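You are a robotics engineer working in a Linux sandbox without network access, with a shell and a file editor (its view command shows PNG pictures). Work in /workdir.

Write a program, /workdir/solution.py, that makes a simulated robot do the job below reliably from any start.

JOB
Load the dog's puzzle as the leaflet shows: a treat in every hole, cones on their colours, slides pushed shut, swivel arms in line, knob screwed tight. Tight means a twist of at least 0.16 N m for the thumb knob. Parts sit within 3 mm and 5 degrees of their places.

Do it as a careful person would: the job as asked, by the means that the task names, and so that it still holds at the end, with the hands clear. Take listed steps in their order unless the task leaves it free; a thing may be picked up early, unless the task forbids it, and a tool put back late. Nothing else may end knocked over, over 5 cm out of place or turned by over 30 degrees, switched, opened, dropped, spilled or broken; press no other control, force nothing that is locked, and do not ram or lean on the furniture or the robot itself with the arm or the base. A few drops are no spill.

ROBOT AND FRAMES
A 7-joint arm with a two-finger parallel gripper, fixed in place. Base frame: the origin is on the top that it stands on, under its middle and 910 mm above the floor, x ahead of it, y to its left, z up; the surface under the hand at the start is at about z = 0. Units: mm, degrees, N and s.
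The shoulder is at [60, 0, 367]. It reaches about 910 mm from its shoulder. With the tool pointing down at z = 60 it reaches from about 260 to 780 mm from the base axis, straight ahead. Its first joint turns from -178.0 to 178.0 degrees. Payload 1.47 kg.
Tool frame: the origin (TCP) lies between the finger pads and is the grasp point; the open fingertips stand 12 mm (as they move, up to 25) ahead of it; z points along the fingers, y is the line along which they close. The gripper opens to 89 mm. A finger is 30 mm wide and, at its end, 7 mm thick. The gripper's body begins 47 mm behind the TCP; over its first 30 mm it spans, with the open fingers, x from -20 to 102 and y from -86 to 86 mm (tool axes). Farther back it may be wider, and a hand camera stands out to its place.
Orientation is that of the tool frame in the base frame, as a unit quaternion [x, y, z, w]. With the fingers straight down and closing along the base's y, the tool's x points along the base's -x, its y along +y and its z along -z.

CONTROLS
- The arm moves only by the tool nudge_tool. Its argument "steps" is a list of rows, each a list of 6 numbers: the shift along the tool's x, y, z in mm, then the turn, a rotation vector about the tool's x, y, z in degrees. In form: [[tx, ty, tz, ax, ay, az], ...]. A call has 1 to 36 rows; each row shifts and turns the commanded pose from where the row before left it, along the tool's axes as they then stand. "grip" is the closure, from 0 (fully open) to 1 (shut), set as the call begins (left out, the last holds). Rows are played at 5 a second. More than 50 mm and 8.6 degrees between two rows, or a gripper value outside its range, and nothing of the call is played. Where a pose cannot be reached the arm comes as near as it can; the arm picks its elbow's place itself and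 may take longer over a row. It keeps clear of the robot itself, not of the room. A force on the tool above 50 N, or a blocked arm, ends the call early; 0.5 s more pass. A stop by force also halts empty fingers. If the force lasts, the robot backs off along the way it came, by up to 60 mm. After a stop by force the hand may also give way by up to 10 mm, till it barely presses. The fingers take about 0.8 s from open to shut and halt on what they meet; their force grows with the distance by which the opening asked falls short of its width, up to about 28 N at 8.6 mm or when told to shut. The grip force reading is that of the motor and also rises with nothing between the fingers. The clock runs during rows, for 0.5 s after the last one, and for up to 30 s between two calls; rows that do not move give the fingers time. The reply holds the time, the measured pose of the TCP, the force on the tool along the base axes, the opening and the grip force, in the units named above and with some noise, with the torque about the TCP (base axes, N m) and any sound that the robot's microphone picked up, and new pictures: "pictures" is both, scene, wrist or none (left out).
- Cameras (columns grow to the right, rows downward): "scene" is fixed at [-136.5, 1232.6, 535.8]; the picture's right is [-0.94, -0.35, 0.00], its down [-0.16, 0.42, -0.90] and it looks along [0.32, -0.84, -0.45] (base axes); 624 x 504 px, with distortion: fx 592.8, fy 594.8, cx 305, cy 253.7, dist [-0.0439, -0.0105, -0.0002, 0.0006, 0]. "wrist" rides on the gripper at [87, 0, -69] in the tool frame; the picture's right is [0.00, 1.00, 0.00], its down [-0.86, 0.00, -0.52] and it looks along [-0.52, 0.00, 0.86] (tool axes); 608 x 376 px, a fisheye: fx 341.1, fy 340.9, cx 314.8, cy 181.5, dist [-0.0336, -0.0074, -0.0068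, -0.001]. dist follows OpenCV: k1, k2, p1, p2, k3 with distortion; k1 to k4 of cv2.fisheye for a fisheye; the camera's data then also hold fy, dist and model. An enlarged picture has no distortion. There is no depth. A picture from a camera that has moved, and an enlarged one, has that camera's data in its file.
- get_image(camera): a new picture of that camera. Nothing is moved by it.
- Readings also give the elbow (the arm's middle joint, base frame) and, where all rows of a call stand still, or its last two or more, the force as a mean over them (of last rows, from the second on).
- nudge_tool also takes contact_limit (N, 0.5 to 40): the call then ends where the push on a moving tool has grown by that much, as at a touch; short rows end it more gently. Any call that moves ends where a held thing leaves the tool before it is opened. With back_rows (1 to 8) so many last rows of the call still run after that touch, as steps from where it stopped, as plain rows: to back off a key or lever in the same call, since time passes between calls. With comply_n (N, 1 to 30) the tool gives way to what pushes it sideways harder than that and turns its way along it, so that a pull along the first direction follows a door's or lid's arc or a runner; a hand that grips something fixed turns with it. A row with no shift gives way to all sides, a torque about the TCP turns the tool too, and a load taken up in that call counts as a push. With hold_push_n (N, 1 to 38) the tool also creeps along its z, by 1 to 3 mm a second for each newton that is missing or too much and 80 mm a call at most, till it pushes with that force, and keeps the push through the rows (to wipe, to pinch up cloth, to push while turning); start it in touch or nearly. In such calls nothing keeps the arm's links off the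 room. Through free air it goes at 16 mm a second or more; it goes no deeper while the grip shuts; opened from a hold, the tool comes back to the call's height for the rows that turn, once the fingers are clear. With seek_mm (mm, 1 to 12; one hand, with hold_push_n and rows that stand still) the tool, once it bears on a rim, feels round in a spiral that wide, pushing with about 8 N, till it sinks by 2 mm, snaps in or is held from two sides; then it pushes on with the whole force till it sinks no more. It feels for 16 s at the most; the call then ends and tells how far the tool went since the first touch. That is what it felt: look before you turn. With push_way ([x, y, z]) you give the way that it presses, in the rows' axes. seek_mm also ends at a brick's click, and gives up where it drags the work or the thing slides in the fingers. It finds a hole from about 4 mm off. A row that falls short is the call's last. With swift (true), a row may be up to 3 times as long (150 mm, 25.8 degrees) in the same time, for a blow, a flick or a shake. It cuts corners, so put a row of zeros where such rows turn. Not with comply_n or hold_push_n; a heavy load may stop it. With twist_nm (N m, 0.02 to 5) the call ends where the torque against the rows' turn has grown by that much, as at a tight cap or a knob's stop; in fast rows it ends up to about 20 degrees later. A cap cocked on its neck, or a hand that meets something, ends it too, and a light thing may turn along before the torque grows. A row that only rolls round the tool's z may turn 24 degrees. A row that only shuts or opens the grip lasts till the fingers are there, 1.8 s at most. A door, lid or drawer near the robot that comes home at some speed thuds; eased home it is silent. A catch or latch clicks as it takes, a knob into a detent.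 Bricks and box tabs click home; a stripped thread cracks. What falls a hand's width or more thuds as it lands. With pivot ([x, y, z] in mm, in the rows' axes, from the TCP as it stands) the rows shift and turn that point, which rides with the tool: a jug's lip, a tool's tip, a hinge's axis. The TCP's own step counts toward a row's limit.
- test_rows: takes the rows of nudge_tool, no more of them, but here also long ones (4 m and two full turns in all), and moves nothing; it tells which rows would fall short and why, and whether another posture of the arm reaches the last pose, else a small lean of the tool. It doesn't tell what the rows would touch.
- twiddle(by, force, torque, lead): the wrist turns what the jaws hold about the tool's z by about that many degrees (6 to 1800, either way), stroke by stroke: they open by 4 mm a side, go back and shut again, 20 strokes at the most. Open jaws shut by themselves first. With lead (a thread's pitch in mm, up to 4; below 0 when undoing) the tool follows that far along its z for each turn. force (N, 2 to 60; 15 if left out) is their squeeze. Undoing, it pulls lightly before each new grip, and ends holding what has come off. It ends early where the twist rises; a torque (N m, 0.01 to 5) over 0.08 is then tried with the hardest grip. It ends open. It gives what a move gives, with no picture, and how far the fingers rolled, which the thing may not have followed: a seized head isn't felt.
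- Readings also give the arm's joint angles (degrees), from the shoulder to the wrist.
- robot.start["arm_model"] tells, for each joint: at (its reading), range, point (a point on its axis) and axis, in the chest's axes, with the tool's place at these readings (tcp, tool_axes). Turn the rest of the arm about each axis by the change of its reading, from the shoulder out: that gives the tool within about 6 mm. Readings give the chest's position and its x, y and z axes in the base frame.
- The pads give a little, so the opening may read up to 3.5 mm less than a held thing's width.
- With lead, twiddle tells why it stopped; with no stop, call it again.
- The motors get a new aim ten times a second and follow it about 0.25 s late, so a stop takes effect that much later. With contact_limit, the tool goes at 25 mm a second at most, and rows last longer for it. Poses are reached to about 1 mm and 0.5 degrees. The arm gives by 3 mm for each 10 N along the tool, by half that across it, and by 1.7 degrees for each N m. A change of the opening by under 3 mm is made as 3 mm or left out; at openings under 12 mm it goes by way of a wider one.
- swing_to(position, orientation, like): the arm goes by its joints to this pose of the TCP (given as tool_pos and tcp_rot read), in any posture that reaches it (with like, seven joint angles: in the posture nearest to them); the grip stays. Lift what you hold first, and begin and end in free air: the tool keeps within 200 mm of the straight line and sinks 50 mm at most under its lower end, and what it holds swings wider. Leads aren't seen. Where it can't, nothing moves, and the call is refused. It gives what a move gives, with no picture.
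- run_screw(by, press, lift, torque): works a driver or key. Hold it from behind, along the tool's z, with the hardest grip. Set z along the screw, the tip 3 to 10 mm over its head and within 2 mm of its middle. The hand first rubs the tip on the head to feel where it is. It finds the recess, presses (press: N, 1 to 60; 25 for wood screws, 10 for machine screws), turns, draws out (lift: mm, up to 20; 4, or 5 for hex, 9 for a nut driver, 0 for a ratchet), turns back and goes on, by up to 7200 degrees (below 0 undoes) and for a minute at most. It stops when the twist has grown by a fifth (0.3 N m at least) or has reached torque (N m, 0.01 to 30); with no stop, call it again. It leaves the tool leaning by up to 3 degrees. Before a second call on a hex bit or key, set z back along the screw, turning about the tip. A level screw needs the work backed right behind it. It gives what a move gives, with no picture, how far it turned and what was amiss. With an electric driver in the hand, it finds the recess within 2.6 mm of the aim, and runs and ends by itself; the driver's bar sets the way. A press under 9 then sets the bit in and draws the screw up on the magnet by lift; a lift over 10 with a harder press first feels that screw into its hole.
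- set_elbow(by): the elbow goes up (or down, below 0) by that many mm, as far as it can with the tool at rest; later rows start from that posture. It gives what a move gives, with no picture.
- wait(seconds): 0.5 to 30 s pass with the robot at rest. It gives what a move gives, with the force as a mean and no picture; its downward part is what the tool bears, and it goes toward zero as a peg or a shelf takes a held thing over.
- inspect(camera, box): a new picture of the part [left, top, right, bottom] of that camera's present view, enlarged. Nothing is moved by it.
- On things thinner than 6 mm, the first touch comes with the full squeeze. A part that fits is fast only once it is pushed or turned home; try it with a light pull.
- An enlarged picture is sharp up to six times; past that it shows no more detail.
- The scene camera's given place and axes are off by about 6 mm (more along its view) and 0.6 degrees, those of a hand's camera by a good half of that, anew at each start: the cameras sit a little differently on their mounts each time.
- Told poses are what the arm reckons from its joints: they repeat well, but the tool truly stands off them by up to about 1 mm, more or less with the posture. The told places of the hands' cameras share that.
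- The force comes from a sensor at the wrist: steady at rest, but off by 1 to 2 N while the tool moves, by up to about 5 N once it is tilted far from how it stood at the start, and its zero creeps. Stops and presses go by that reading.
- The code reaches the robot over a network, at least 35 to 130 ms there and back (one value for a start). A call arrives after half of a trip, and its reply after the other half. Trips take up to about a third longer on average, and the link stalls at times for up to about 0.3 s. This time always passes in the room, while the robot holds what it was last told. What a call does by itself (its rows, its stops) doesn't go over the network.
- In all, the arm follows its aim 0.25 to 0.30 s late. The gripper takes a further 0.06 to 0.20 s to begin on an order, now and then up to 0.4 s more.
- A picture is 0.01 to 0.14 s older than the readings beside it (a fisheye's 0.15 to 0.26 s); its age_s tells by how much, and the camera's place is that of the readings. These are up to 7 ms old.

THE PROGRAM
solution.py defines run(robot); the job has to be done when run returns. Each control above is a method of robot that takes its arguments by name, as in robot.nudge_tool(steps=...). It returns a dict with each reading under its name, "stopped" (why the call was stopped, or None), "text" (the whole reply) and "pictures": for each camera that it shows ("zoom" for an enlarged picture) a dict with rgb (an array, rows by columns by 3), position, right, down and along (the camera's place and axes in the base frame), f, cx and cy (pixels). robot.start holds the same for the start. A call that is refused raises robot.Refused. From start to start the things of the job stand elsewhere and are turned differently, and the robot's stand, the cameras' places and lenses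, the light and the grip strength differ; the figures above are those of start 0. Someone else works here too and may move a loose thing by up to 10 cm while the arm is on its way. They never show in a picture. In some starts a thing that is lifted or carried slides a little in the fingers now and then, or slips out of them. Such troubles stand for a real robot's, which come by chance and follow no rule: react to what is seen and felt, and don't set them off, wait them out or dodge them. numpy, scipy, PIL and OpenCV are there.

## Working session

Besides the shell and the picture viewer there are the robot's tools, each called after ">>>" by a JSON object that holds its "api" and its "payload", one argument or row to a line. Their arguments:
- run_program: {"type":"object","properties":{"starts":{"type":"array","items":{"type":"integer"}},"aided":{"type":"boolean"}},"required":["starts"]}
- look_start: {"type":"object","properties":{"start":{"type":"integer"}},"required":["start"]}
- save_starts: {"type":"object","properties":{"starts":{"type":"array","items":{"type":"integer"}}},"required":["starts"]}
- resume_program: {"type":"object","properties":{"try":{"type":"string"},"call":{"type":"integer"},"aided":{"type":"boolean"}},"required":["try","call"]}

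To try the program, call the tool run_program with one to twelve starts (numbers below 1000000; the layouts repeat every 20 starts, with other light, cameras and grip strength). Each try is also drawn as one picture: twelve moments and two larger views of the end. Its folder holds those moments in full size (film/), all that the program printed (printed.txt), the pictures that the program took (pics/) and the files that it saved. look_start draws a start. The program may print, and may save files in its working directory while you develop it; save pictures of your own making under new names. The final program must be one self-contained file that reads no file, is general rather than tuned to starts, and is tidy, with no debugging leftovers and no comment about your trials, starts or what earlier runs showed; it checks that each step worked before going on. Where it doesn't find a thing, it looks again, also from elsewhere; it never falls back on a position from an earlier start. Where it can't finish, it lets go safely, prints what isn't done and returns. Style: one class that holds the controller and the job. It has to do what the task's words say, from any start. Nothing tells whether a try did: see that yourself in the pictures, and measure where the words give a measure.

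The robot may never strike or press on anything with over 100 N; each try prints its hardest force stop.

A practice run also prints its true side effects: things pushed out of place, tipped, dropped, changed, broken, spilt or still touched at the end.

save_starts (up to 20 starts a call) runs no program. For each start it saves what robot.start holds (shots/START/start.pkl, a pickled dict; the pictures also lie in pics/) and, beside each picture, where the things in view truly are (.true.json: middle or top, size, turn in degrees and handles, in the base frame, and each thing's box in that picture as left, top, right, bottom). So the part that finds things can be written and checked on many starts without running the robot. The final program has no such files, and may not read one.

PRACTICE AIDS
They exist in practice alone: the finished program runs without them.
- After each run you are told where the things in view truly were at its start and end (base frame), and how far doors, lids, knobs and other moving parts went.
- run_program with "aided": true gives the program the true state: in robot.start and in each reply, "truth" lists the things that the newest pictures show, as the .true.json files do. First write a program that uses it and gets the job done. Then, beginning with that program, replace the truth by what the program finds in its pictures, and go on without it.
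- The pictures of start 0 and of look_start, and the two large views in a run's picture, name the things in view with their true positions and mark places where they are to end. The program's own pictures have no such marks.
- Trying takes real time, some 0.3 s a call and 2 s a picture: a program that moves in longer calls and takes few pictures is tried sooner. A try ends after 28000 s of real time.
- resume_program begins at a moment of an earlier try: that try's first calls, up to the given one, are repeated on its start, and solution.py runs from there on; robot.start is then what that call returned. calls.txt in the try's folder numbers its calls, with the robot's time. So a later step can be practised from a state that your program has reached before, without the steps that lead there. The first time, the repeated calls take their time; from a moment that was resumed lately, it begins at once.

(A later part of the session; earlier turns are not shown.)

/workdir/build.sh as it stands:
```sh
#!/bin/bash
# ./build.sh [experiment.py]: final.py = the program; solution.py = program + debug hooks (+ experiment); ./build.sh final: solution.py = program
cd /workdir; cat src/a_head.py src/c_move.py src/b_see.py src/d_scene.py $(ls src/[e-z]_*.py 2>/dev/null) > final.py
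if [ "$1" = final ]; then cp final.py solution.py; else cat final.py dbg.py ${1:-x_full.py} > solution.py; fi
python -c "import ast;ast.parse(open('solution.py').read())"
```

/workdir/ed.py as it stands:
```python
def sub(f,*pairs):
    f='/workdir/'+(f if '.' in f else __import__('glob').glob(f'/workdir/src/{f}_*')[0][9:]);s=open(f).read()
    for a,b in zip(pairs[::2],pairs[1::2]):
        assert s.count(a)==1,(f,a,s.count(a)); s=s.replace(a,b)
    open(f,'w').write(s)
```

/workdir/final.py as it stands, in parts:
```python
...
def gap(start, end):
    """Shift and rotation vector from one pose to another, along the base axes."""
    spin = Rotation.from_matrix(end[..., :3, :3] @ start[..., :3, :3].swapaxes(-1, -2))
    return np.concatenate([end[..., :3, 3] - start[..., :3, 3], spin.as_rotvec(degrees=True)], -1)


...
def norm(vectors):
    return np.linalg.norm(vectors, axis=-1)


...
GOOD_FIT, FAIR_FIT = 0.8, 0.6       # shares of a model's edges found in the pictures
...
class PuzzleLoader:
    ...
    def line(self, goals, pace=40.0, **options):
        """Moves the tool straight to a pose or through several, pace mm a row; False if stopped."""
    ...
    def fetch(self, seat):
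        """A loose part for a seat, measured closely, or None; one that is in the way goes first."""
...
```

```bash
cd /workdir && cat src/d_scene.py src/e_plan.py
```

```text
    # ---------------------------------------------------------------- finding things

    def sweep(self, stations):
        """Wide pictures from high above, at stations of (bearing, radius, tool pitch)."""
        views = []
        for bearing, radius, pitch in stations:
            pose = (shift(*self.shoulder[:2], 420) @ turn(Z, bearing) @ shift(x=radius)
                    @ turn(Y, -pitch) @ FLIP)
            if self.travel(pose):
                views.append(self.photo())
        return views

    def survey(self, offset=0):
        """Pictures of the counter within reach: a near round, and a far one where it goes on."""
        bearings = np.arange(offset - 130, 111, 40)
        if abs(self.state['joint angles'][0] - 110) < abs(self.state['joint angles'][0] + 130):
            bearings = bearings[::-1]
        views = self.sweep((bearing, 440, 12) for bearing in bearings)
        (surface,), _ = self.from_above(views, self.surface, 0, 4)
        arc = turn(Z, np.arange(-20, 21))[:, :3, 0] * 590
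        far = [bearing for bearing in np.minimum(bearings[::-1] + 20, 105) if self.read(
            surface, carry(shift(*self.shoulder) @ turn(Z, bearing), arc)).mean() > 0.15]
        return views + self.sweep((bearing, 540, 40) for bearing in far)

    def surface(self, view):
        self.colours(view)
        return [view.surface], view.usable

    def calibrate(self, views):
        """Finds the base, then the camera's true mount from several looks at it."""
        self.base = self.spot_base(views)
        if self.base is None:
            return False
        deck = np.array([(x, y, DECK) for x in range(-60, 61, 6) for y in range(-25, 96, 6)])
        colour = self.sample(views, carry(self.base, deck))
        self.balance = np.clip(BASE_TINT * colour[1] / colour, 0.7, 1.4).astype(np.float32)
        self.chart(views)
        radial = self.base[:3, 3] - self.shoulder
        spot = (shift(*self.shoulder[:2]) @ turn(Z, heading(radial))
                @ shift(x=max(norm(radial[:2]) + 30, 290)))
        middle = self.base[:3, 3] + DECK * Z
        poses = [spot @ shift(z=200) @ turn(Z, yaw) @ FLIP for yaw in (-135, -45, 45, 135)]
        yaws, pitches = np.array([(110, 40, -70, -110, 0, 70), (25, -15, 25, 25, -15, 25)])
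        slanted = self.facing(middle, heading(radial) + yaws, pitches, 330)
        joints, reached = self.inverse(slanted)
        poses += list(slanted[reached & (self.hazard(slanted, joints)[0] < 15)][:3])
        looks = [self.photo() for pose in poses if self.travel(pose)]
        rough = self.spot_base(looks)
        if len(looks) < 4 or rough is None:
            return False
        self.base, score = self.fit(BASE, rough, looks, (12, 12, 8, 8, 5, 5, 3, 2, 1.5, 1, 1),
                                    slack=(30, 30, 0.5, 0.05, 0.05, 10), calibrate=True)
        views += looks
        return score > 0.55

    def facing(self, point, yaw, pitch, distance):
        """Tool poses from which the camera sees a point just above its picture's middle."""
        sight = (self.lens.mount @ turn(X, 7))[:3, 2]
        target = self.lens.mount[:3, 3] + distance * sight
        return shift(*point) @ turn(Z, yaw) @ turn(Y, -pitch) @ FLIP @ shift(*-target)

    def chart(self, views):
        """Maps the counter and its mats anew from survey pictures."""
        for view in views:
            view.masks = None
        (surface,), _ = self.from_above(views, self.surface, 0, 4)
        (mats,), _ = self.from_above(
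            views, lambda view: ([self.colours(view)['mat']], view.usable), MAT_HEIGHT)
        self.ground[:] = 0
        for outline in self.patches(mats > 0.5, 2, 10000):
            cv2.fillConvexPoly(self.ground, outline, MAT_HEIGHT)
        self.tabletop = np.zeros(MAP_SIZE, np.uint8)
        for outline in self.patches(surface > 0.6, 4, 50000, merge=True):
            cv2.fillConvexPoly(self.tabletop, outline, 1)
        self.in_view, self.in_the_open = np.zeros((2,) + mats.shape, bool)
        self.carve(views)

    def patches(self, mask, pitch, least, merge=False):
        """Rectangles, in map cells, round a mask's patches of at least that area."""
        mask = cv2.morphologyEx(mask.astype(np.uint8), cv2.MORPH_OPEN, self.disc(4))
        outlines = [outline * pitch for outline
                    in cv2.findContours(mask, cv2.RETR_EXTERNAL, cv2.CHAIN_APPROX_SIMPLE)[0]
                    if cv2.contourArea(outline) * pitch ** 2 > least]
        if merge and outlines:
            outlines = [np.vstack(outlines)]
        return [cv2.boxPoints(cv2.minAreaRect(outline)).round().astype(np.int32)
                for outline in outlines]

    def carve(self, views):
        """Bulky things stand where none of the pictures so far has shown the counter."""
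        for view in views:
            (clear,), weight = self.from_above([view], self.surface, 5)
            self.in_view |= weight > 0.03
            self.in_the_open |= (weight > 0.03) & (clear > 0.5)
        hidden = self.in_view & ~self.in_the_open & (self.tabletop[::2, ::2] > 0)
        known = [(self.base, BASE), (np.eye(4), PLATE)]
        known += [(part.pose, PARTS[part.kind]) for part in self.loose if part.merit > CREDIBLE]
        for pose, model in known:
            hidden &= ~self.footprint(model, pose, hidden.shape, MAP_CORNER, 2, 10)
        hidden = cv2.morphologyEx(hidden.astype(np.uint8), cv2.MORPH_CLOSE, self.disc(3))
        core = ndimage.distance_transform_edt(hidden) > 23
        bulky = hidden * (ndimage.distance_transform_edt(~core) < 40) * core.any()
        bulky = ndimage.binary_fill_holes(cv2.morphologyEx(bulky, cv2.MORPH_CLOSE, self.disc(22)))
        room = ndimage.distance_transform_edt(~bulky) - ndimage.distance_transform_edt(bulky)
        room = 2 * room if bulky.any() else room + 500
        self.elbow_room = room.astype(np.float32)
        self.redraw()

    def take_stock(self, views):
        """Brings the list of loose parts up to date where these wide pictures show the counter."""
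        for view in views:
            self.colours(view)
        vacant = (self.tabletop[::2, ::2] > 0) & (norm(self.grid(2) - self.shoulder) < REACH)
        area = vacant.shape, MAP_CORNER, 2
        stock = [part for part in self.loose
                 if part.merit > CREDIBLE and self.lies_there(part, views)]
        doubted = [part for part in self.loose if not any(part is other for other in stock)]
        for part in stock:
            vacant &= ~self.footprint(PARTS[part.kind], part.pose, *area, 3)
        for kind, model in PARTS.items():
            if model.count == sum(seat.kind == kind for seat in self.seated):
                continue
            radii = norm(model.corners[:, :2])
            brim = model.corners[radii > radii.max() - 0.1, 2].max()
            maps, weight = self.from_above(
                views, lambda view: (self.loose_layers(view, model.colour), view.usable),
                cv2.blur(self.support, (5, 5)) + brim)
            known = [part for part in doubted if part.kind == kind]
            tint = maps[0] * vacant * (self.elbow_room > (-25 if model.round else -60))
            matches = self.matches(tint, maps[1:], model, 2, 0.45)
            for rough, match in islice(matches, model.count + 4):
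                part = min(known, key=lambda old: self.apart(old, rough), default=None)
                if part is not None and self.apart(part, rough) < 8 + model.width / 4:
                    known = [old for old in known if old is not part]
                else:
                    part = self.recognise(kind, rough, match, views)
                if part is not None:
                    stock.append(part)
            stock += [part for part in known
                      if weight[self.footprint(model, part.pose, *area, 8)].min() < 0.1]
            for view in views:
                view.blurs.clear()
            for part in stock:
                if part.kind == kind and part.merit > 1.1:
                    vacant &= ~self.footprint(model, part.pose, *area, 3)
        self.loose = stock
        self.carve(views)

    def loose_layers(self, view, colour):
        """The pixels of a colour that aren't the puzzle's own, and the picture's tones."""
        fixed = [(self.base @ seat.pose, body) for seat in self.seated
                 for body in PARTS[seat.kind].solids if PARTS[seat.kind].colour == colour]
        if colour == 'brown':
            fixed += [(self.base, body) for body in BASE.solids[2:]]
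        return [view.masks[colour] * ~self.silhouette(view, fixed, 3),
                *np.moveaxis(np.sqrt(view.rgb + np.float32(2)), 2, 0)]

    def nearest(self, views, point):
        """The closest of the wide pictures that show a point."""
        return sorted((view for view in views if self.usable(view, point[None])[0]),
                      key=lambda view: norm(self.eye(view)[:3, 3] - point))[:4]

    def lies_there(self, part, views):
        """Whether wide pictures show a part's edges in its known place, or can't tell."""
        point, cover = self.middle(part), self.neighbours(part)
        views = [view for view in self.nearest(views, point)
                 if norm(self.eye(view)[:3, 3] - point) < 600
                 and not self.hidden(point[None], self.eye(view)[:3, 3], cover)[0]]
        return not views or self.fit(PARTS[part.kind], part.pose, views, (4, 3, 2, 1.5),
                                     slack=(4, 4, 1, 2, 2, 4), cover=cover)[1] > FAIR_FIT

    @staticmethod
    def middle(part):
        return carry(part.pose, PARTS[part.kind].middle[None])[0]

    def apart(self, part, pose):
        return norm((self.middle(part) - pose[:3, 3])[:2])

    def supersede(self, part):
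        """Strikes off the sightings that a close look has shown to be of this part."""
        self.loose = [other for other in self.loose
                      if other is part or self.apart(other, shift(*self.middle(part))) > 20
                      or (other.kind != part.kind and other.merit > CREDIBLE)]

    def resting(self, model, point, yaw, lean):
        """The pose of a part that lies with its middle over a point."""
        return shift(*point[:2], self.read(self.support, point)) @ turn(Z, yaw) @ leant(model, lean)

    def recognise(self, kind, rough, match, views):
        """A new loose part, if the edges in the pictures bear out a patch of its colour."""
        model, point = PARTS[kind], rough[:3, 3]
        start = self.resting(model, point, heading(rough[:, 0]), 0)
        pose, score = self.fit(model, start, self.nearest(views, point), (7, 5, 3, 2, 1.5),
                               slack=(9, 9, 3, 4, 4, 15))
        merit = match + score - 0.2 * (self.read(self.support, point) > MAT_HEIGHT)
        if merit < 1.6:                     # the leaflet shows likenesses of the parts
            merit += min(self.read(self.elbow_room, point) + 8, 0) / 50
        least = 0.8 if kind in self.strays else 0.95
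        return Record(kind=kind, pose=pose, merit=merit, misses=0) if merit > least else None

    def neighbours(self, part):
        """The bodies that may hide some of a loose part; in a hollow, the slab is taken lower."""
        floor = self.read(self.support, self.middle(part))
        sink = shift(z=floor - DECK if MAT_HEIGHT < floor < DECK else 0)
        return [(sink @ pose if body is SLAB else pose, body) for pose, body in self.bodies(part)
                if norm(pose[:3, 3] - part.pose[:3, 3]) < 230]

    @staticmethod
    def settled(model, pose):
        """A measured pose made level if it nearly is; a round part gets a level y axis."""
        if tilt(pose) < (6 if model.round else 2):
            attitude = turn(Z, heading(pose[:, 0]))
        elif model.round:
            attitude = turn(Z, heading(pose[:, 2])) @ turn(Y, tilt(pose))
        else:
            return pose
        return shift(*carry(pose, model.middle[None])[0]) @ attitude @ shift(*-model.middle)

    def measure(self, part, views):
        """Fits a part in close pictures, trying the ways in which it can lie; returns the score."""
        model, point = PARTS[part.kind], self.middle(part)
        cover, yaw = self.neighbours(part), heading(part.pose[:, 0])
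        quarters = turn(Z, [0, 90] if part.kind == 'slide' else [0])
        rounds = [[part.pose, *self.resting(model, point, yaw, 0) @ quarters],
                  [self.resting(model, point + 8 * side, yaw, 0)
                   for side in turn(Z, yaw + np.arange(0, 360, 60))[:, :3, 0]],
                  [self.resting(model, point, yaw + swivel, lean) @ quarter for quarter in quarters
                   for lean in model.rests[1:] for swivel in range(0, 360, 30)]]
        best = 0.0
        for starts in rounds:
            for start in starts:
                pose, score = self.fit(model, start, views, (6, 4, 3, 2, 1.2, 0.8, 0.6),
                                       slack=(9, 9, 9, 20, 20, 20), cover=cover)
                if score > best:
                    best, part.pose = score, self.settled(model, pose)
            if best > GOOD_FIT:
                break
        return best

    def viewpoints(self, part, earlier):
        """Tool poses with a clear sight of a part, from a new side if there are earlier views."""
        point = self.middle(part)
        self.redraw(part)
        yaws, pitches = np.meshgrid(np.arange(0, 360, 20), (-10, 5, 20, 35, 50))
        poses = np.vstack([self.facing(point, yaws.ravel(), pitches.ravel(), distance)
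                           for distance in (240, 310)])
        joints, reached = self.inverse(poses)
        eyes = (poses @ self.lens.mount)[:, :3, 3]
        sight = point + np.linspace(0.1, 1, 25)[:, None] * (eyes - point)[:, None]
        cost = (abs(joints - self.state['joint angles']).max(1) / 30 + norm(eyes - point) / 40
                + self.crowding(sight[:, 3:], 10)
                + 10 * ((self.depth(6, sight) > 0) | (self.clearance(sight, PLATE) < 6)))
        for view in earlier:
            cosine = unit(eyes - point) @ unit(self.eye(view)[:3, 3] - point)
            cost += np.maximum(40 - np.degrees(np.arccos(np.clip(cosine, -1, 1))), 0)
        self.redraw()
        hazard, tight = self.hazard(poses, joints)
        order = np.argsort(cost + hazard + 2 * tight)
        return poses[order[(reached & (hazard < 15))[order]][:5]]

    def study(self, part):
        """Looks at a loose part from two sides, following it if it has been moved.

        Returns the part as it lies now, with its close pictures, or None.
        """
        views = []
        for _ in range(4):
            if not any(self.travel(pose) for pose in self.viewpoints(part, views)):
                break
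            self.take_stock([self.photo()])
            if not any(other is part for other in self.loose):
                near = [other for other in self.loose
                        if other.kind == part.kind and self.apart(other, part.pose) < 130]
                if near:
                    part, views = min(near, key=lambda other: self.apart(other, part.pose)), []
                elif len(views) > 1:
                    return None
                else:                       # it may be half hidden: the close pictures will tell
                    part.merit = 1.0
                    self.loose.append(part)
            views.append(self.close_up(carry(part.pose, PARTS[part.kind].corners), 14))
            if len(views) > 1 and self.measure(part, views[-2:]) > FAIR_FIT:
                part.merit = 2.0
                self.supersede(part)
                return part
        part.merit = min(part.merit, 1.5) - 0.6
        return None

    # ---------------------------------------------------------------- planning grasps

    def grasps(self, model):
        """Tool poses in a part's frame, by orientation and placement, and how poorly they hold."""
        spin, pitch = np.reshape(np.meshgrid(model.spins, np.arange(-130, 131, 10)), (2, -1, 1))
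        heights = np.arange(2, model.side[1] + 7, 2)
        aside, height = np.reshape(np.meshgrid(model.aside, heights), (2, -1))
        tip = self.fingertip(model.width)
        holds = turn(Z, spin) @ shift(aside, 0, height) @ turn(Y, pitch) @ FLIP @ shift(z=-tip)
        length = deepest = 0
        for x in np.arange(-model.span, model.span + 1, 4):
            side = shift(x, 0, np.arange(*model.side, 0.5) + 0.25)[:, :3, 3]
            local = carry(np.linalg.inv(holds), side)
            on_pad = np.clip((14 - abs(local[..., 0])) / 7, 0, 1) * (local[..., 2] < tip - 1.5)
            length = np.maximum(length, 0.5 * on_pad.sum(-1))
            deepest = np.maximum(deepest, (on_pad * (tip - local[..., 2])).max(-1))
        corner = height - 15 * abs(np.sin(np.radians(pitch))) - 60 * (abs(pitch) > 90)
        return holds, (30 / (length + 0.01) + abs(aside) / 4 + 2 * np.maximum(7 - deepest, 0)
                       + BLOCKED * ((length < 3.5) | (corner < model.lowest)))

    def pokes(self, opening):
        """Attitudes of the empty hand, and the x, y and z of its fingers' ends in each."""
        bearing, lean, spin = np.reshape(np.mgrid[0:360:30, 0:51:10, 0:360:15], (3, -1))
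        attitudes = turn(Z, bearing) @ turn(Y, lean) @ turn(Z, spin) @ FLIP
        attitudes = attitudes[(lean > 0) | (bearing == 0)]
        fingers = self.fingers(opening)
        ends = carry(attitudes, self.lattice(fingers[0:2] + fingers[4:6], 1.5, faces=2))
        return attitudes, *np.moveaxis(ends, 2, 0)

    def pushes(self):
        """Tool poses in a slide's frame in which the fingers meet its knob squarely."""
        attitudes, x, y, z = self.pokes(PLAY)
        holds = []
        for height in (16.5, 13.5, 10):
            up = height - z.min(1)
            low, high = (np.where(z + up[:, None] < top, x, -np.inf) for top in (23.5, 27))
            nose = low > low.max(1, keepdims=True) - 1
            poses = shift(-8 - low.max(1), -(y * nose).sum(1) / nose.sum(1), up) @ attitudes
            holds.append(poses[high.max(1) - low.max(1) < 2.5])
        return np.vstack(holds)

    def presses(self):
        """Tool poses in which the shut fingers come down on the origin."""
        attitudes, x, y, z = self.pokes(0)
        nose = z < z.min(1, keepdims=True) + 1
        x, y = ((along * nose).sum(1) / nose.sum(1) for along in (x, y))
        return shift(-x, -y, -z.min(1)) @ attitudes

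    def hand_strain(self, poses, width, fall, run_up):
        """Costs for rows of tool poses round a part, and how far each has to be raised."""
        ends, rest = self.hand_points(width + PLAY)
        ends[:, 2] += self.fingertip(width) - self.fingertip(width + PLAY)
        ends = carry(poses, ends)
        sunk = self.depth(2, ends) + 1.5
        lift = np.clip(sunk, 0, fall)
        clear = self.depth(0, ends) + 0.5 <= lift
        ends, rest = (points + lift[clear, None, None] * Z
                      for points in (ends[clear], carry(poses[clear], rest)))
        hand = np.concatenate([ends, rest], 1)
        drawn_back = self.clearance(hand - run_up * poses[clear, None, :3, 2])
        from_below = np.minimum(self.clearance(hand, PLATE), drawn_back)
        plate = np.maximum(self.clearance(hand), from_below)
        cost = np.full(len(poses), BLOCKED)
        cost[clear] = (lift[clear] + np.clip(self.depth(6, ends) + 3.5, 0, 8)
                       + 80 * (sunk[clear] > fall) + 120 * (self.depth(6, rest) > -2)
                       + BLOCKED * ((self.depth(2, rest) > -1) | (plate < 2))
                       + 2 * np.clip(self.depth(12, rest) + 8, 0, 15)
                       + 0.2 * np.clip(self.depth(22, rest) + 20, 0, 30)
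                       + np.maximum(11 - plate, 0) ** 2 + self.crowding(hand, 30))
        return cost, lift

    def arm_strain(self, poses):
        """Costs for rows of tool poses that the arm has to come down to."""
        joints, reached = self.inverse(poses)
        reached &= self.inverse(shift(z=70) @ poses, joints)[1]
        margin = np.minimum(joints - self.arm.limits[0], self.arm.limits[1] - joints).min(1)
        cost = (self.cramped(joints) + np.maximum(13 - margin, 0) ** 2 / 4 + abs(joints[:, 6]) / 200
                + np.maximum(45 - joints[:, 3], 0) / 2)
        for pose in self.balked:
            way = gap(pose, poses)
            cost += 120 * ((norm(way[:, :2]) < 30) & (norm(way[:, 3:]) < 18))
        return cost + BLOCKED * ~reached

    def strain(self, places, holds, wanted, width, steepest, fall=0, run_up=0):
        """Costs and lifts, by orientation, placement and place, of holding a part at some places.

        Only the wanted holds are weighed, and only with the tool tilted by steepest at most.
        """
        poses = places @ holds[:, :, None]
        lean = tilt(poses @ FLIP)
        live = wanted[..., None] & (lean <= steepest)
        cost, lift = np.full(live.shape, BLOCKED), np.zeros(live.shape)
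        cells = np.argwhere(live)
        for first in range(0, len(cells), 250):
            chunk = tuple(cells[first:first + 250].T)
            cost[chunk], lift[chunk] = self.hand_strain(poses[chunk], width, fall, run_up)
        cost += (lean / 10) ** 2
        way, place = np.nonzero(cost.min(1) < BLOCKED)
        if len(way):
            best = way, cost.argmin(1)[way, place], place
            cost[way, :, place] += self.arm_strain(shift(z=lift[best]) @ poses[best])[:, None]
        return cost, lift

    @staticmethod
    def spins(model):
        """The turns about its axis that leave a part as it was."""
        return turn(Z, np.arange(0, 360, 15 if model.round else 180))

    def target(self, seat):
        """All the ways in which a part may take its seat."""
        model = PARTS[seat.kind]
        places = np.vstack(self.base @ seat.entries[:, None] @ self.spins(model))
        overhung = self.clearance(carry(places, model.edges[:, :3])) < 4
        onward = norm(places[:, :3, 3] - (self.base @ seat.pose)[:3, 3])
        return Record(places=places, cost=BLOCKED * overhung + (onward - onward.min()) / 3,
                      fall=seat.fall, coaxial=seat.kind == 'knob')

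    def spare_target(self, model, pose):
        """Poses on free, level spots in which a part can be left for a better grasp."""
        points = self.grid(20).reshape(-1, 3)
        points = points[abs(norm((points - self.shoulder)[:, :2]) - 440) < 110]
        points[:, 2] = self.read(self.ground, points)
        cost = norm(points - pose[:3, 3]) / 25 + self.crowding(points[:, None], 170)
        cost += 40 * (self.read(self.tabletop, points[:, None] + 180 * COMPASS) == 0).mean(1)
        for radius, penalty in ((0, BLOCKED), (22, BLOCKED), (45, 200), (70, 20), (100, 4)):
            ring = points[:, None] + radius * COMPASS
            uneven = self.read(self.heights[12], ring) != points[:, 2:]
            uneven |= self.read(self.ground, ring) != points[:, 2:]
            cost += penalty * (uneven | (self.read(self.tabletop, ring) == 0)).any(1)
        leans = {0: 0, model.rights: 8}
        leans.update({lean: 45 + lean / 2.5 for lean in model.rests
                      if model.round and 80 < lean < tilt(pose) + 10})
        places, costs = [], []
        for _ in range(2):
            spot, spot_cost = points[cost.argmin()], cost.min()
            cost += 500 * (norm(points - spot) < 150)
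            for lean, lean_cost in leans.items():
                poses = self.resting(model, spot, np.arange(0, 360, 30), lean)
                later = np.zeros(len(poses))
                if lean > 80:           # it must lie so that it can be stood up next
                    hold = (shift(z=model.side[1]) @ turn(Y, 50 - lean) @ turn(Z, 180) @ FLIP
                            @ shift(z=-self.fingertip(model.width)))
                    later = self.arm_strain(poses @ hold) + self.crowding(
                        carry(poses @ hold, self.hand_points(model.width)[1]), 40)
                places += [poses, poses @ turn(Z, 180)]
                costs += [later + spot_cost + lean_cost] * 2
        return Record(places=np.vstack(places), cost=np.concatenate(costs),
                      fall=2 * model.round, coaxial=False)

    def put_strain(self, target, holds, wanted, model, steepest):
        """Costs and lifts, by orientation, placement and place, of bringing a part to a target."""
        if target.coaxial:
            wanted = wanted & (norm(np.linalg.inv(holds)[..., :2, 3]) < 1.5)
            steepest = 2.5
        cost, lift = self.strain(target.places, holds, wanted, model.width, steepest, target.fall)
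        return cost + target.cost, lift

    def plan(self, part, seat, attempt):
        """The grasp that takes a part best to its seat, or else to a spare spot; None if none does.

        The more attempts a seat has taken, the less is expected of a spare spot. A cone that the
        camera sees end on can't be measured well enough in the fingers to be seated.
        """
        model = PARTS[part.kind]
        holds, slackness = self.grasps(model)
        spins = self.spins(model)
        sight = unit((holds @ self.lens.mount)[..., :3, 3] - model.middle)
        end_on = np.clip(20 * (abs(sight[..., 2]) - 0.9), 0, 1) * (part.kind in RINGS)
        self.redraw(part)
        best = Record(cost=400, hold=None)
        for steepest, direct, enough in ((22, True, 40), (66, True, 90), (66, False, 0)):
            if direct:
                picks, _ = self.strain(part.pose @ spins, holds, slackness < BLOCKED, model.width,
                                       steepest, run_up=RUN_UP)
            target = self.target(seat) if direct else self.spare_target(model, part.pose)
            cost = slackness + picks.min(2)
            puts, _ = self.put_strain(target, holds, cost < best.cost, model, steepest)
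            cost += puts.min(2) + (70 * end_on if direct else 50 + 50 * min(attempt, 3))
            index = np.unravel_index(cost.argmin(), cost.shape)
            if cost[index] < best.cost:
                best = Record(cost=cost[index], hold=holds[index], direct=direct,
                              spin=spins[picks[index].argmin()])
            if best.cost < enough:
                break
        self.redraw()
        return None if best.hold is None else best

    def best_put(self, target):
        """The best pose in which to let go of the part as it is held, or None if there is none."""
        hold = np.linalg.inv(self.held.offset)
        cost, lift = self.put_strain(target, hold[None, None], np.ones((1, 1), bool),
                                     PARTS[self.held.kind], 70)
        swivel = norm(gap(self.aim, target.places @ hold)[:, 3:])
        cost = cost[0, 0] + swivel / 60 + 12 * (swivel > 6)
        index = cost.argmin()
        return None if cost[index] > 400 else shift(z=lift[0, 0, index]) @ target.places[index]

    def roomier(self, part):
        """The level shift that takes a part to where the hand has more room round it."""
        model, middle = PARTS[part.kind], self.middle(part)
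        self.redraw(part)
        points = carry(part.pose, model.edges[::2, :3])
        floor = points[:, 2].min()
        points += 2 * unit(middle - points)
        points[:, 2] = floor + 5
        offsets = self.slidings(points, 100)
        points = points + offsets[:, None]
        cost = (norm(offsets) / 5 + np.maximum(60 - self.clearance(points), 0)
                + 40 * (self.read(self.support, points) < floor - 4).mean(1))
        for margin in (6, 12, 22, 45):
            cost += 15 * (self.read(self.heights[margin], points) > floor + 5).mean(1)
        yaws = np.arange(90, 450, 180 if model.span or tilt(part.pose) > 45 else 45)
        grips = (shift(*middle) @ turn(Z, heading(part.pose[:, 1]) + yaws) @ FLIP
                 @ shift(z=2 - self.fingertip(model.width)))
        strain = self.strain(shift(*offsets.T), grips[:, None], np.ones((len(grips), 1), bool),
                             model.width, 1)[0]
        self.redraw()
        best = offsets[(cost + np.minimum(strain.min((0, 1)), 150)).argmin()]
        return unit(best) * min(norm(best), 26) if model.round else best

    def best_stroke(self, holds, start, end, opening):
        """Of some tool poses in a thing's frame, the best for shifting it between two poses."""
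        places = np.r_[start[None], between(start, end, 12, 90)]
        cost = self.strain(places, holds[:, None], np.ones((len(holds), 1), bool),
                           opening - PLAY, 60)[0][:, 0]
        cost = cost.max(1) + cost.mean(1)
        return holds[cost.argmin()] if cost.min() < BLOCKED else None
```

```bash
cd /workdir && sed -n 30,80p src/c_move.py; cat dbg.py; cat x_full.py; cat ed.py; ls runs/053_start139 | head; ls ends.py
```

```text
        self.redraw()

    # ---------------------------------------------------------------- the arm and the hand

    def tool(self):
        pose = shift(*self.state['tool_pos'])
        pose[:3, :3] = Rotation.from_quat(self.state['tcp_rot']).as_matrix()
        return pose

    @staticmethod
    def fingertip(opening):
        """How far the fingertips stand ahead of the TCP; they swing on links."""
        return np.sqrt(57.4 ** 2 - (opening - 17) ** 2 / 4) - 32.2

    def fingers(self, opening):
        tip, half = self.fingertip(opening), opening / 2
        return [body for side in (-1, 1) for body in (
            block(-15, 15, side * half, side * (half + 7), tip - 39, tip),
            block(-9, 9, side * (half + 7), side * (half + 14), tip - 39, tip - 11),
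            block(-15, 15, side * (half + 1), side * (half + 18), tip - 52, tip - 39),
            block(-15, 15, side * (half - 8), side * (half + 42), tip - 100, tip - 52))]

    def forward(self, joints):
        """Tool poses, and the joints' places and axes, for rows of joint angles."""
        frames, places, axes = np.eye(4) + np.zeros((len(joints), 1, 1)), [], []
        for point, axis, angle in zip(self.arm.points, self.arm.axes, (joints - self.arm.at).T):
            places.append(frames[:, :3, :3] @ point + frames[:, :3, 3])
            axes.append(frames[:, :3, :3] @ axis)
            frames = frames @ (shift(*point) @ turn(axis, angle) @ shift(*-point))
        return frames @ self.arm.tool, np.stack(places, 1), np.stack(axes, 1)

    def inverse(self, poses, seed=None):
        """Elbow-up joint angles for rows of tool poses, and whether they reach them."""
        if seed is None:
            joints = np.tile([0.0, 10, 0, 120, 0, 50, 0], (len(poses), 1))
            joints[:, 0] = heading(poses[:, :3, 3] - 200 * poses[:, :3, 2] - self.shoulder)
            rest = self.forward(joints)[0][:, :3, :3].swapaxes(1, 2) @ poses[:, :3, :3]
            joints[:, 6] = np.degrees(np.arctan2(rest[:, 1, 0] - rest[:, 0, 1],
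                                                 rest[:, 0, 0] + rest[:, 1, 1]))
        else:
            joints = seed + np.zeros((len(poses), 7))
        freedom = np.array([1, 1, 0.15, 1, 1, 1, 1])
        low, high = self.arm.limits + np.array([[2], [-2]])
        low[3] = 33                         # short of the stretched elbow
        for _ in range(30):
            now, places, axes = self.forward(joints)
            error = gap(now, poses) * [1, 1, 1, 3.5, 3.5, 3.5]
            levers = np.radians(np.cross(axes, now[:, None, :3, 3] - places))
            slope = np.dstack([levers, 3.5 * axes]) * freedom[:, None]
            damped = slope.swapaxes(1, 2) @ slope + 0.02 * np.eye(6)
            pull = np.linalg.solve(damped, error[..., None])


# ---- development only
import pickle, time, functools, traceback
np.set_printoptions(precision=1, suppress=True, linewidth=250)
LOG = open('log.txt', 'w'); DEPTH = [0]; VIEWS = []
def brief(v):
    if isinstance(v, np.ndarray):
        if v.shape == (4, 4): return f'<{v[:3,3]} y{heading(v[:,0]):.1f} t{min(tilt(v),180-tilt(v)) if tilt(v)>135 else tilt(v):.1f}>'
        return str(v) if v.size < 13 else f'arr{v.shape}'
    if isinstance(v, Record):
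        if hasattr(v, 'rgb'): return f'v{v.n}'
        if hasattr(v, 'name'): return v.name
        if hasattr(v, 'corners'): return getattr(v, 'colour', 'body')
        return '{' + ' '.join(f'{k}={brief(x)}' for k, x in vars(v).items() if k in ('kind', 'pose', 'offset', 'cost', 'direct', 'merit', 'hold', 'misfit')) + '}'
    if isinstance(v, (list, tuple)): return '[' + ','.join(brief(x) for x in v[:8]) + ']'
    if isinstance(v, (float, np.floating)): return f'{v:.2f}'
    return str(v)[:60]
def log(*a): print('  ' * DEPTH[0], *a, file=LOG, flush=True, sep='')
def traced(name, head=False):
    f = getattr(PuzzleLoader, name, None)
    if f is None: return
    @functools.wraps(f)
    def g(self, *a, **k):
        t = time.process_time()
        args = ' '.join([brief(x) for x in a] + [f'{n}={brief(x)}' for n, x in k.items() if n not in ('cover', 'axes', 'slack')])
        if head: log(f'>{name} {args} @{self.state["t"]} #{CALLS[0]}'); DEPTH[0] += 1
        try: r = f(self, *a, **k)
        finally: DEPTH[0] -= head
        log(f'<{name} ' if head else f'{name} {args} ', '-> ', brief(r), f' ({time.process_time()-t:.1f})')
        return r
    setattr(PuzzleLoader, name, g)
CALLS = [0]
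class Spy:
    def __init__(s, r): s.r = r; s.start = r.start; s.Refused = r.Refused
    def __getattr__(s, n):
        def g(**k):
            try: r = getattr(s.r, n)(**k)
            except s.r.Refused as e: log(f'!! {n} refused {np.array(k.get("position",0))} {np.array(k.get("like",0))} {str(e)[:200]}'); raise
            CALLS[0] += 1
            extra = [l for l in r['text'].split('\n') if any(w in l for w in ('sound', 'heard', 'microphone', 'thud', 'click'))]
            if r.get('stopped') or extra or 'grip' in k or n == 'twiddle':
                log(f'. #{CALLS[0]} {n} g={k.get("grip",-1):.2f} {r.get("tool_pos")} F{r.get("ft_force")} w{r.get("gripper_width")} {r.get("grasp_force")}N {(r.get("stopped") or "")[:110]} {extra or ""} {r.get("fingers rolled","")}')
            return r
        return g
_record = PuzzleLoader.record
def record(self, picture):
    v = _record(self, picture); v.n = len(VIEWS)
    VIEWS.append(None)
    pickle.dump(dict(pic=picture, state={k: self.state[k] for k in ('tool_pos', 'tcp_rot', 'gripper_width', 'joint angles')}, held=self.held and dict(kind=self.held.kind, offset=self.held.offset), hand_eye=self.hand_eye, base=self.base, balance=self.balance, call=CALLS[0],
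                     loose=[dict(kind=p.kind, pose=p.pose) for p in self.loose], seated=[getattr(s, 'name', '') for s in self.seated]), open(f'v{v.n:03d}.pkl', 'wb'))
    return v
PuzzleLoader.record = record
for n in 'look_round calibrate study fill pick place set_aside find_base tighten align check line_up push_shut drag coax make_room'.split(): traced(n, True)
for n in 'measure plan see_base see_held lower best_stroke best_put'.split(): traced(n)
_fit = PuzzleLoader.fit
def fit(self, model, pose, views, *a, **k):
    r = _fit(self, model, pose, views, *a, **k)
    import sys
    who = sys._getframe(1).f_code.co_name
    if who == 'see_seat': SEAT.append(round(r[1], 2))
    elif who not in ('recognise', 'measure', 'lies_there'): log(f'fit {who} {brief(views)} {r[1]:.2f} d{gap(pose, r[0])}')
    return r
PuzzleLoader.fit = fit
SEAT = []
_see_seat = PuzzleLoader.see_seat
def see_seat(self, seat):
    SEAT.clear(); r = _see_seat(self, seat)
    log(f'fit see_seat [v{len(VIEWS)-1}] {max(SEAT):.2f} n{len(SEAT)} first {SEAT[0]} ', '' if r is None else gap(self.base @ seat.pose, r))
    return r
PuzzleLoader.see_seat = see_seat
_travel = PuzzleLoader.travel
def travel(self, goal):
    r = _travel(self, goal)
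    if not r: log('travel failed ', brief(goal))
    return r
PuzzleLoader.travel = travel
_plan = PuzzleLoader.plan
def plan(self, part, seat, attempt):
    pickle.dump(dict(room=self.elbow_room.astype(np.float16), ground=self.ground.astype(np.uint8), top=self.tabletop, loose=[vars(p) for p in self.loose], i=[p is part for p in self.loose].index(True), base=self.base, seat=seat.name, balked=self.balked), gzip.open(f'p{CALLS[0]:04d}.pkl', 'wb'))
    return _plan(self, part, seat, attempt)
PuzzleLoader.plan = plan
import gzip

_follow = PuzzleLoader.follow
def follow(self, leg):
    t = self.state['t']; r = _follow(self, leg)
    STAT['straight' if leg.straight else 'glide' if leg.tight.any() else 'swing'] += self.state['t'] - t
    if not r or leg.cost > 100: log(f'leg {"straight" if leg.straight else "curved"} tight {leg.tight}/{len(leg.poses)} cost {leg.cost:.0f} {self.state["t"]-t:.0f}s -> {r} {brief(leg.poses[-1])}')
    return r
PuzzleLoader.follow = follow
STAT = dict(straight=0, glide=0, swing=0)


def run(robot):
    c = PuzzleLoader(Spy(robot))
    try: c.load()
    except Exception: log(traceback.format_exc()); print('CRASH', traceback.format_exc()[-300:])
    print(c.state['t'], 's', CALLS[0], 'calls', round(time.process_time()), 'cpu', {k: round(v) for k, v in STAT.items()})
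def sub(f,*pairs):
    f='/workdir/'+(f if '.' in f else __import__('glob').glob(f'/workdir/src/{f}_*')[0][9:]);s=open(f).read()
    for a,b in zip(pairs[::2],pairs[1::2]):
        assert s.count(a)==1,(f,a,s.count(a)); s=s.replace(a,b)
    open(f,'w').write(s)ls: cannot access 'ends.py': No such file or directory
```

```bash
cd /workdir && python - <<'E'
from ed import sub
sub('a', "squeeze=2.1, side=(2, 14)", "squeeze=1.6, side=(2, 14)")
sub('f', """        for extra in (0, 1.2, 1.2):
""", """        for extra in (0, 0.7, 1.3):
""",
"""        else:
            self.line(hover @ pose @ entry, 15)
            return False
        self.held""", """        else:
            self.balked.append(pose @ hold)
            self.line(hover @ pose @ entry, 15)
            return False
        self.held""",
"""            score -= 0.02 * (play - 1)      # the pads seldom let it twist
            if score > max(best, FAIR_FIT):
                best, self.held.offset = score, np.linalg.inv(tool) @ pose
            if best > GOOD_FIT:
""", """            score -= 0.02 * (play - 1)      # the pads seldom let it twist, or even pivot
            merit = score - 0.006 * min(norm(gap(tool @ offset, pose)[3:]), 10)
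            if score > FAIR_FIT and merit > best:
                best, self.held.offset = merit, np.linalg.inv(tool) @ pose
            if best > GOOD_FIT:
""",
"""        for attempt in range(11):
            if released""", """        for attempt in range(ATTEMPTS + 1):
            if released""",
"""                self.strays.add(seat.kind)
                if seen:
""", """                self.strays.add(seat.kind)
                if seen:
""",
"""            part = self.fetch(seat)
            if part is None:
                break
            released""", """            part = self.fetch(seat) if attempt < ATTEMPTS else None
            if part is None:
                break
            released""")
sub('a', """CREDIBLE = 1.35 """, """ATTEMPTS = 11                       # at filling one seat
CREDIBLE = 1.35 """)
E
./build.sh; awk 'length>100' final.py
```

```text
(no output)
```

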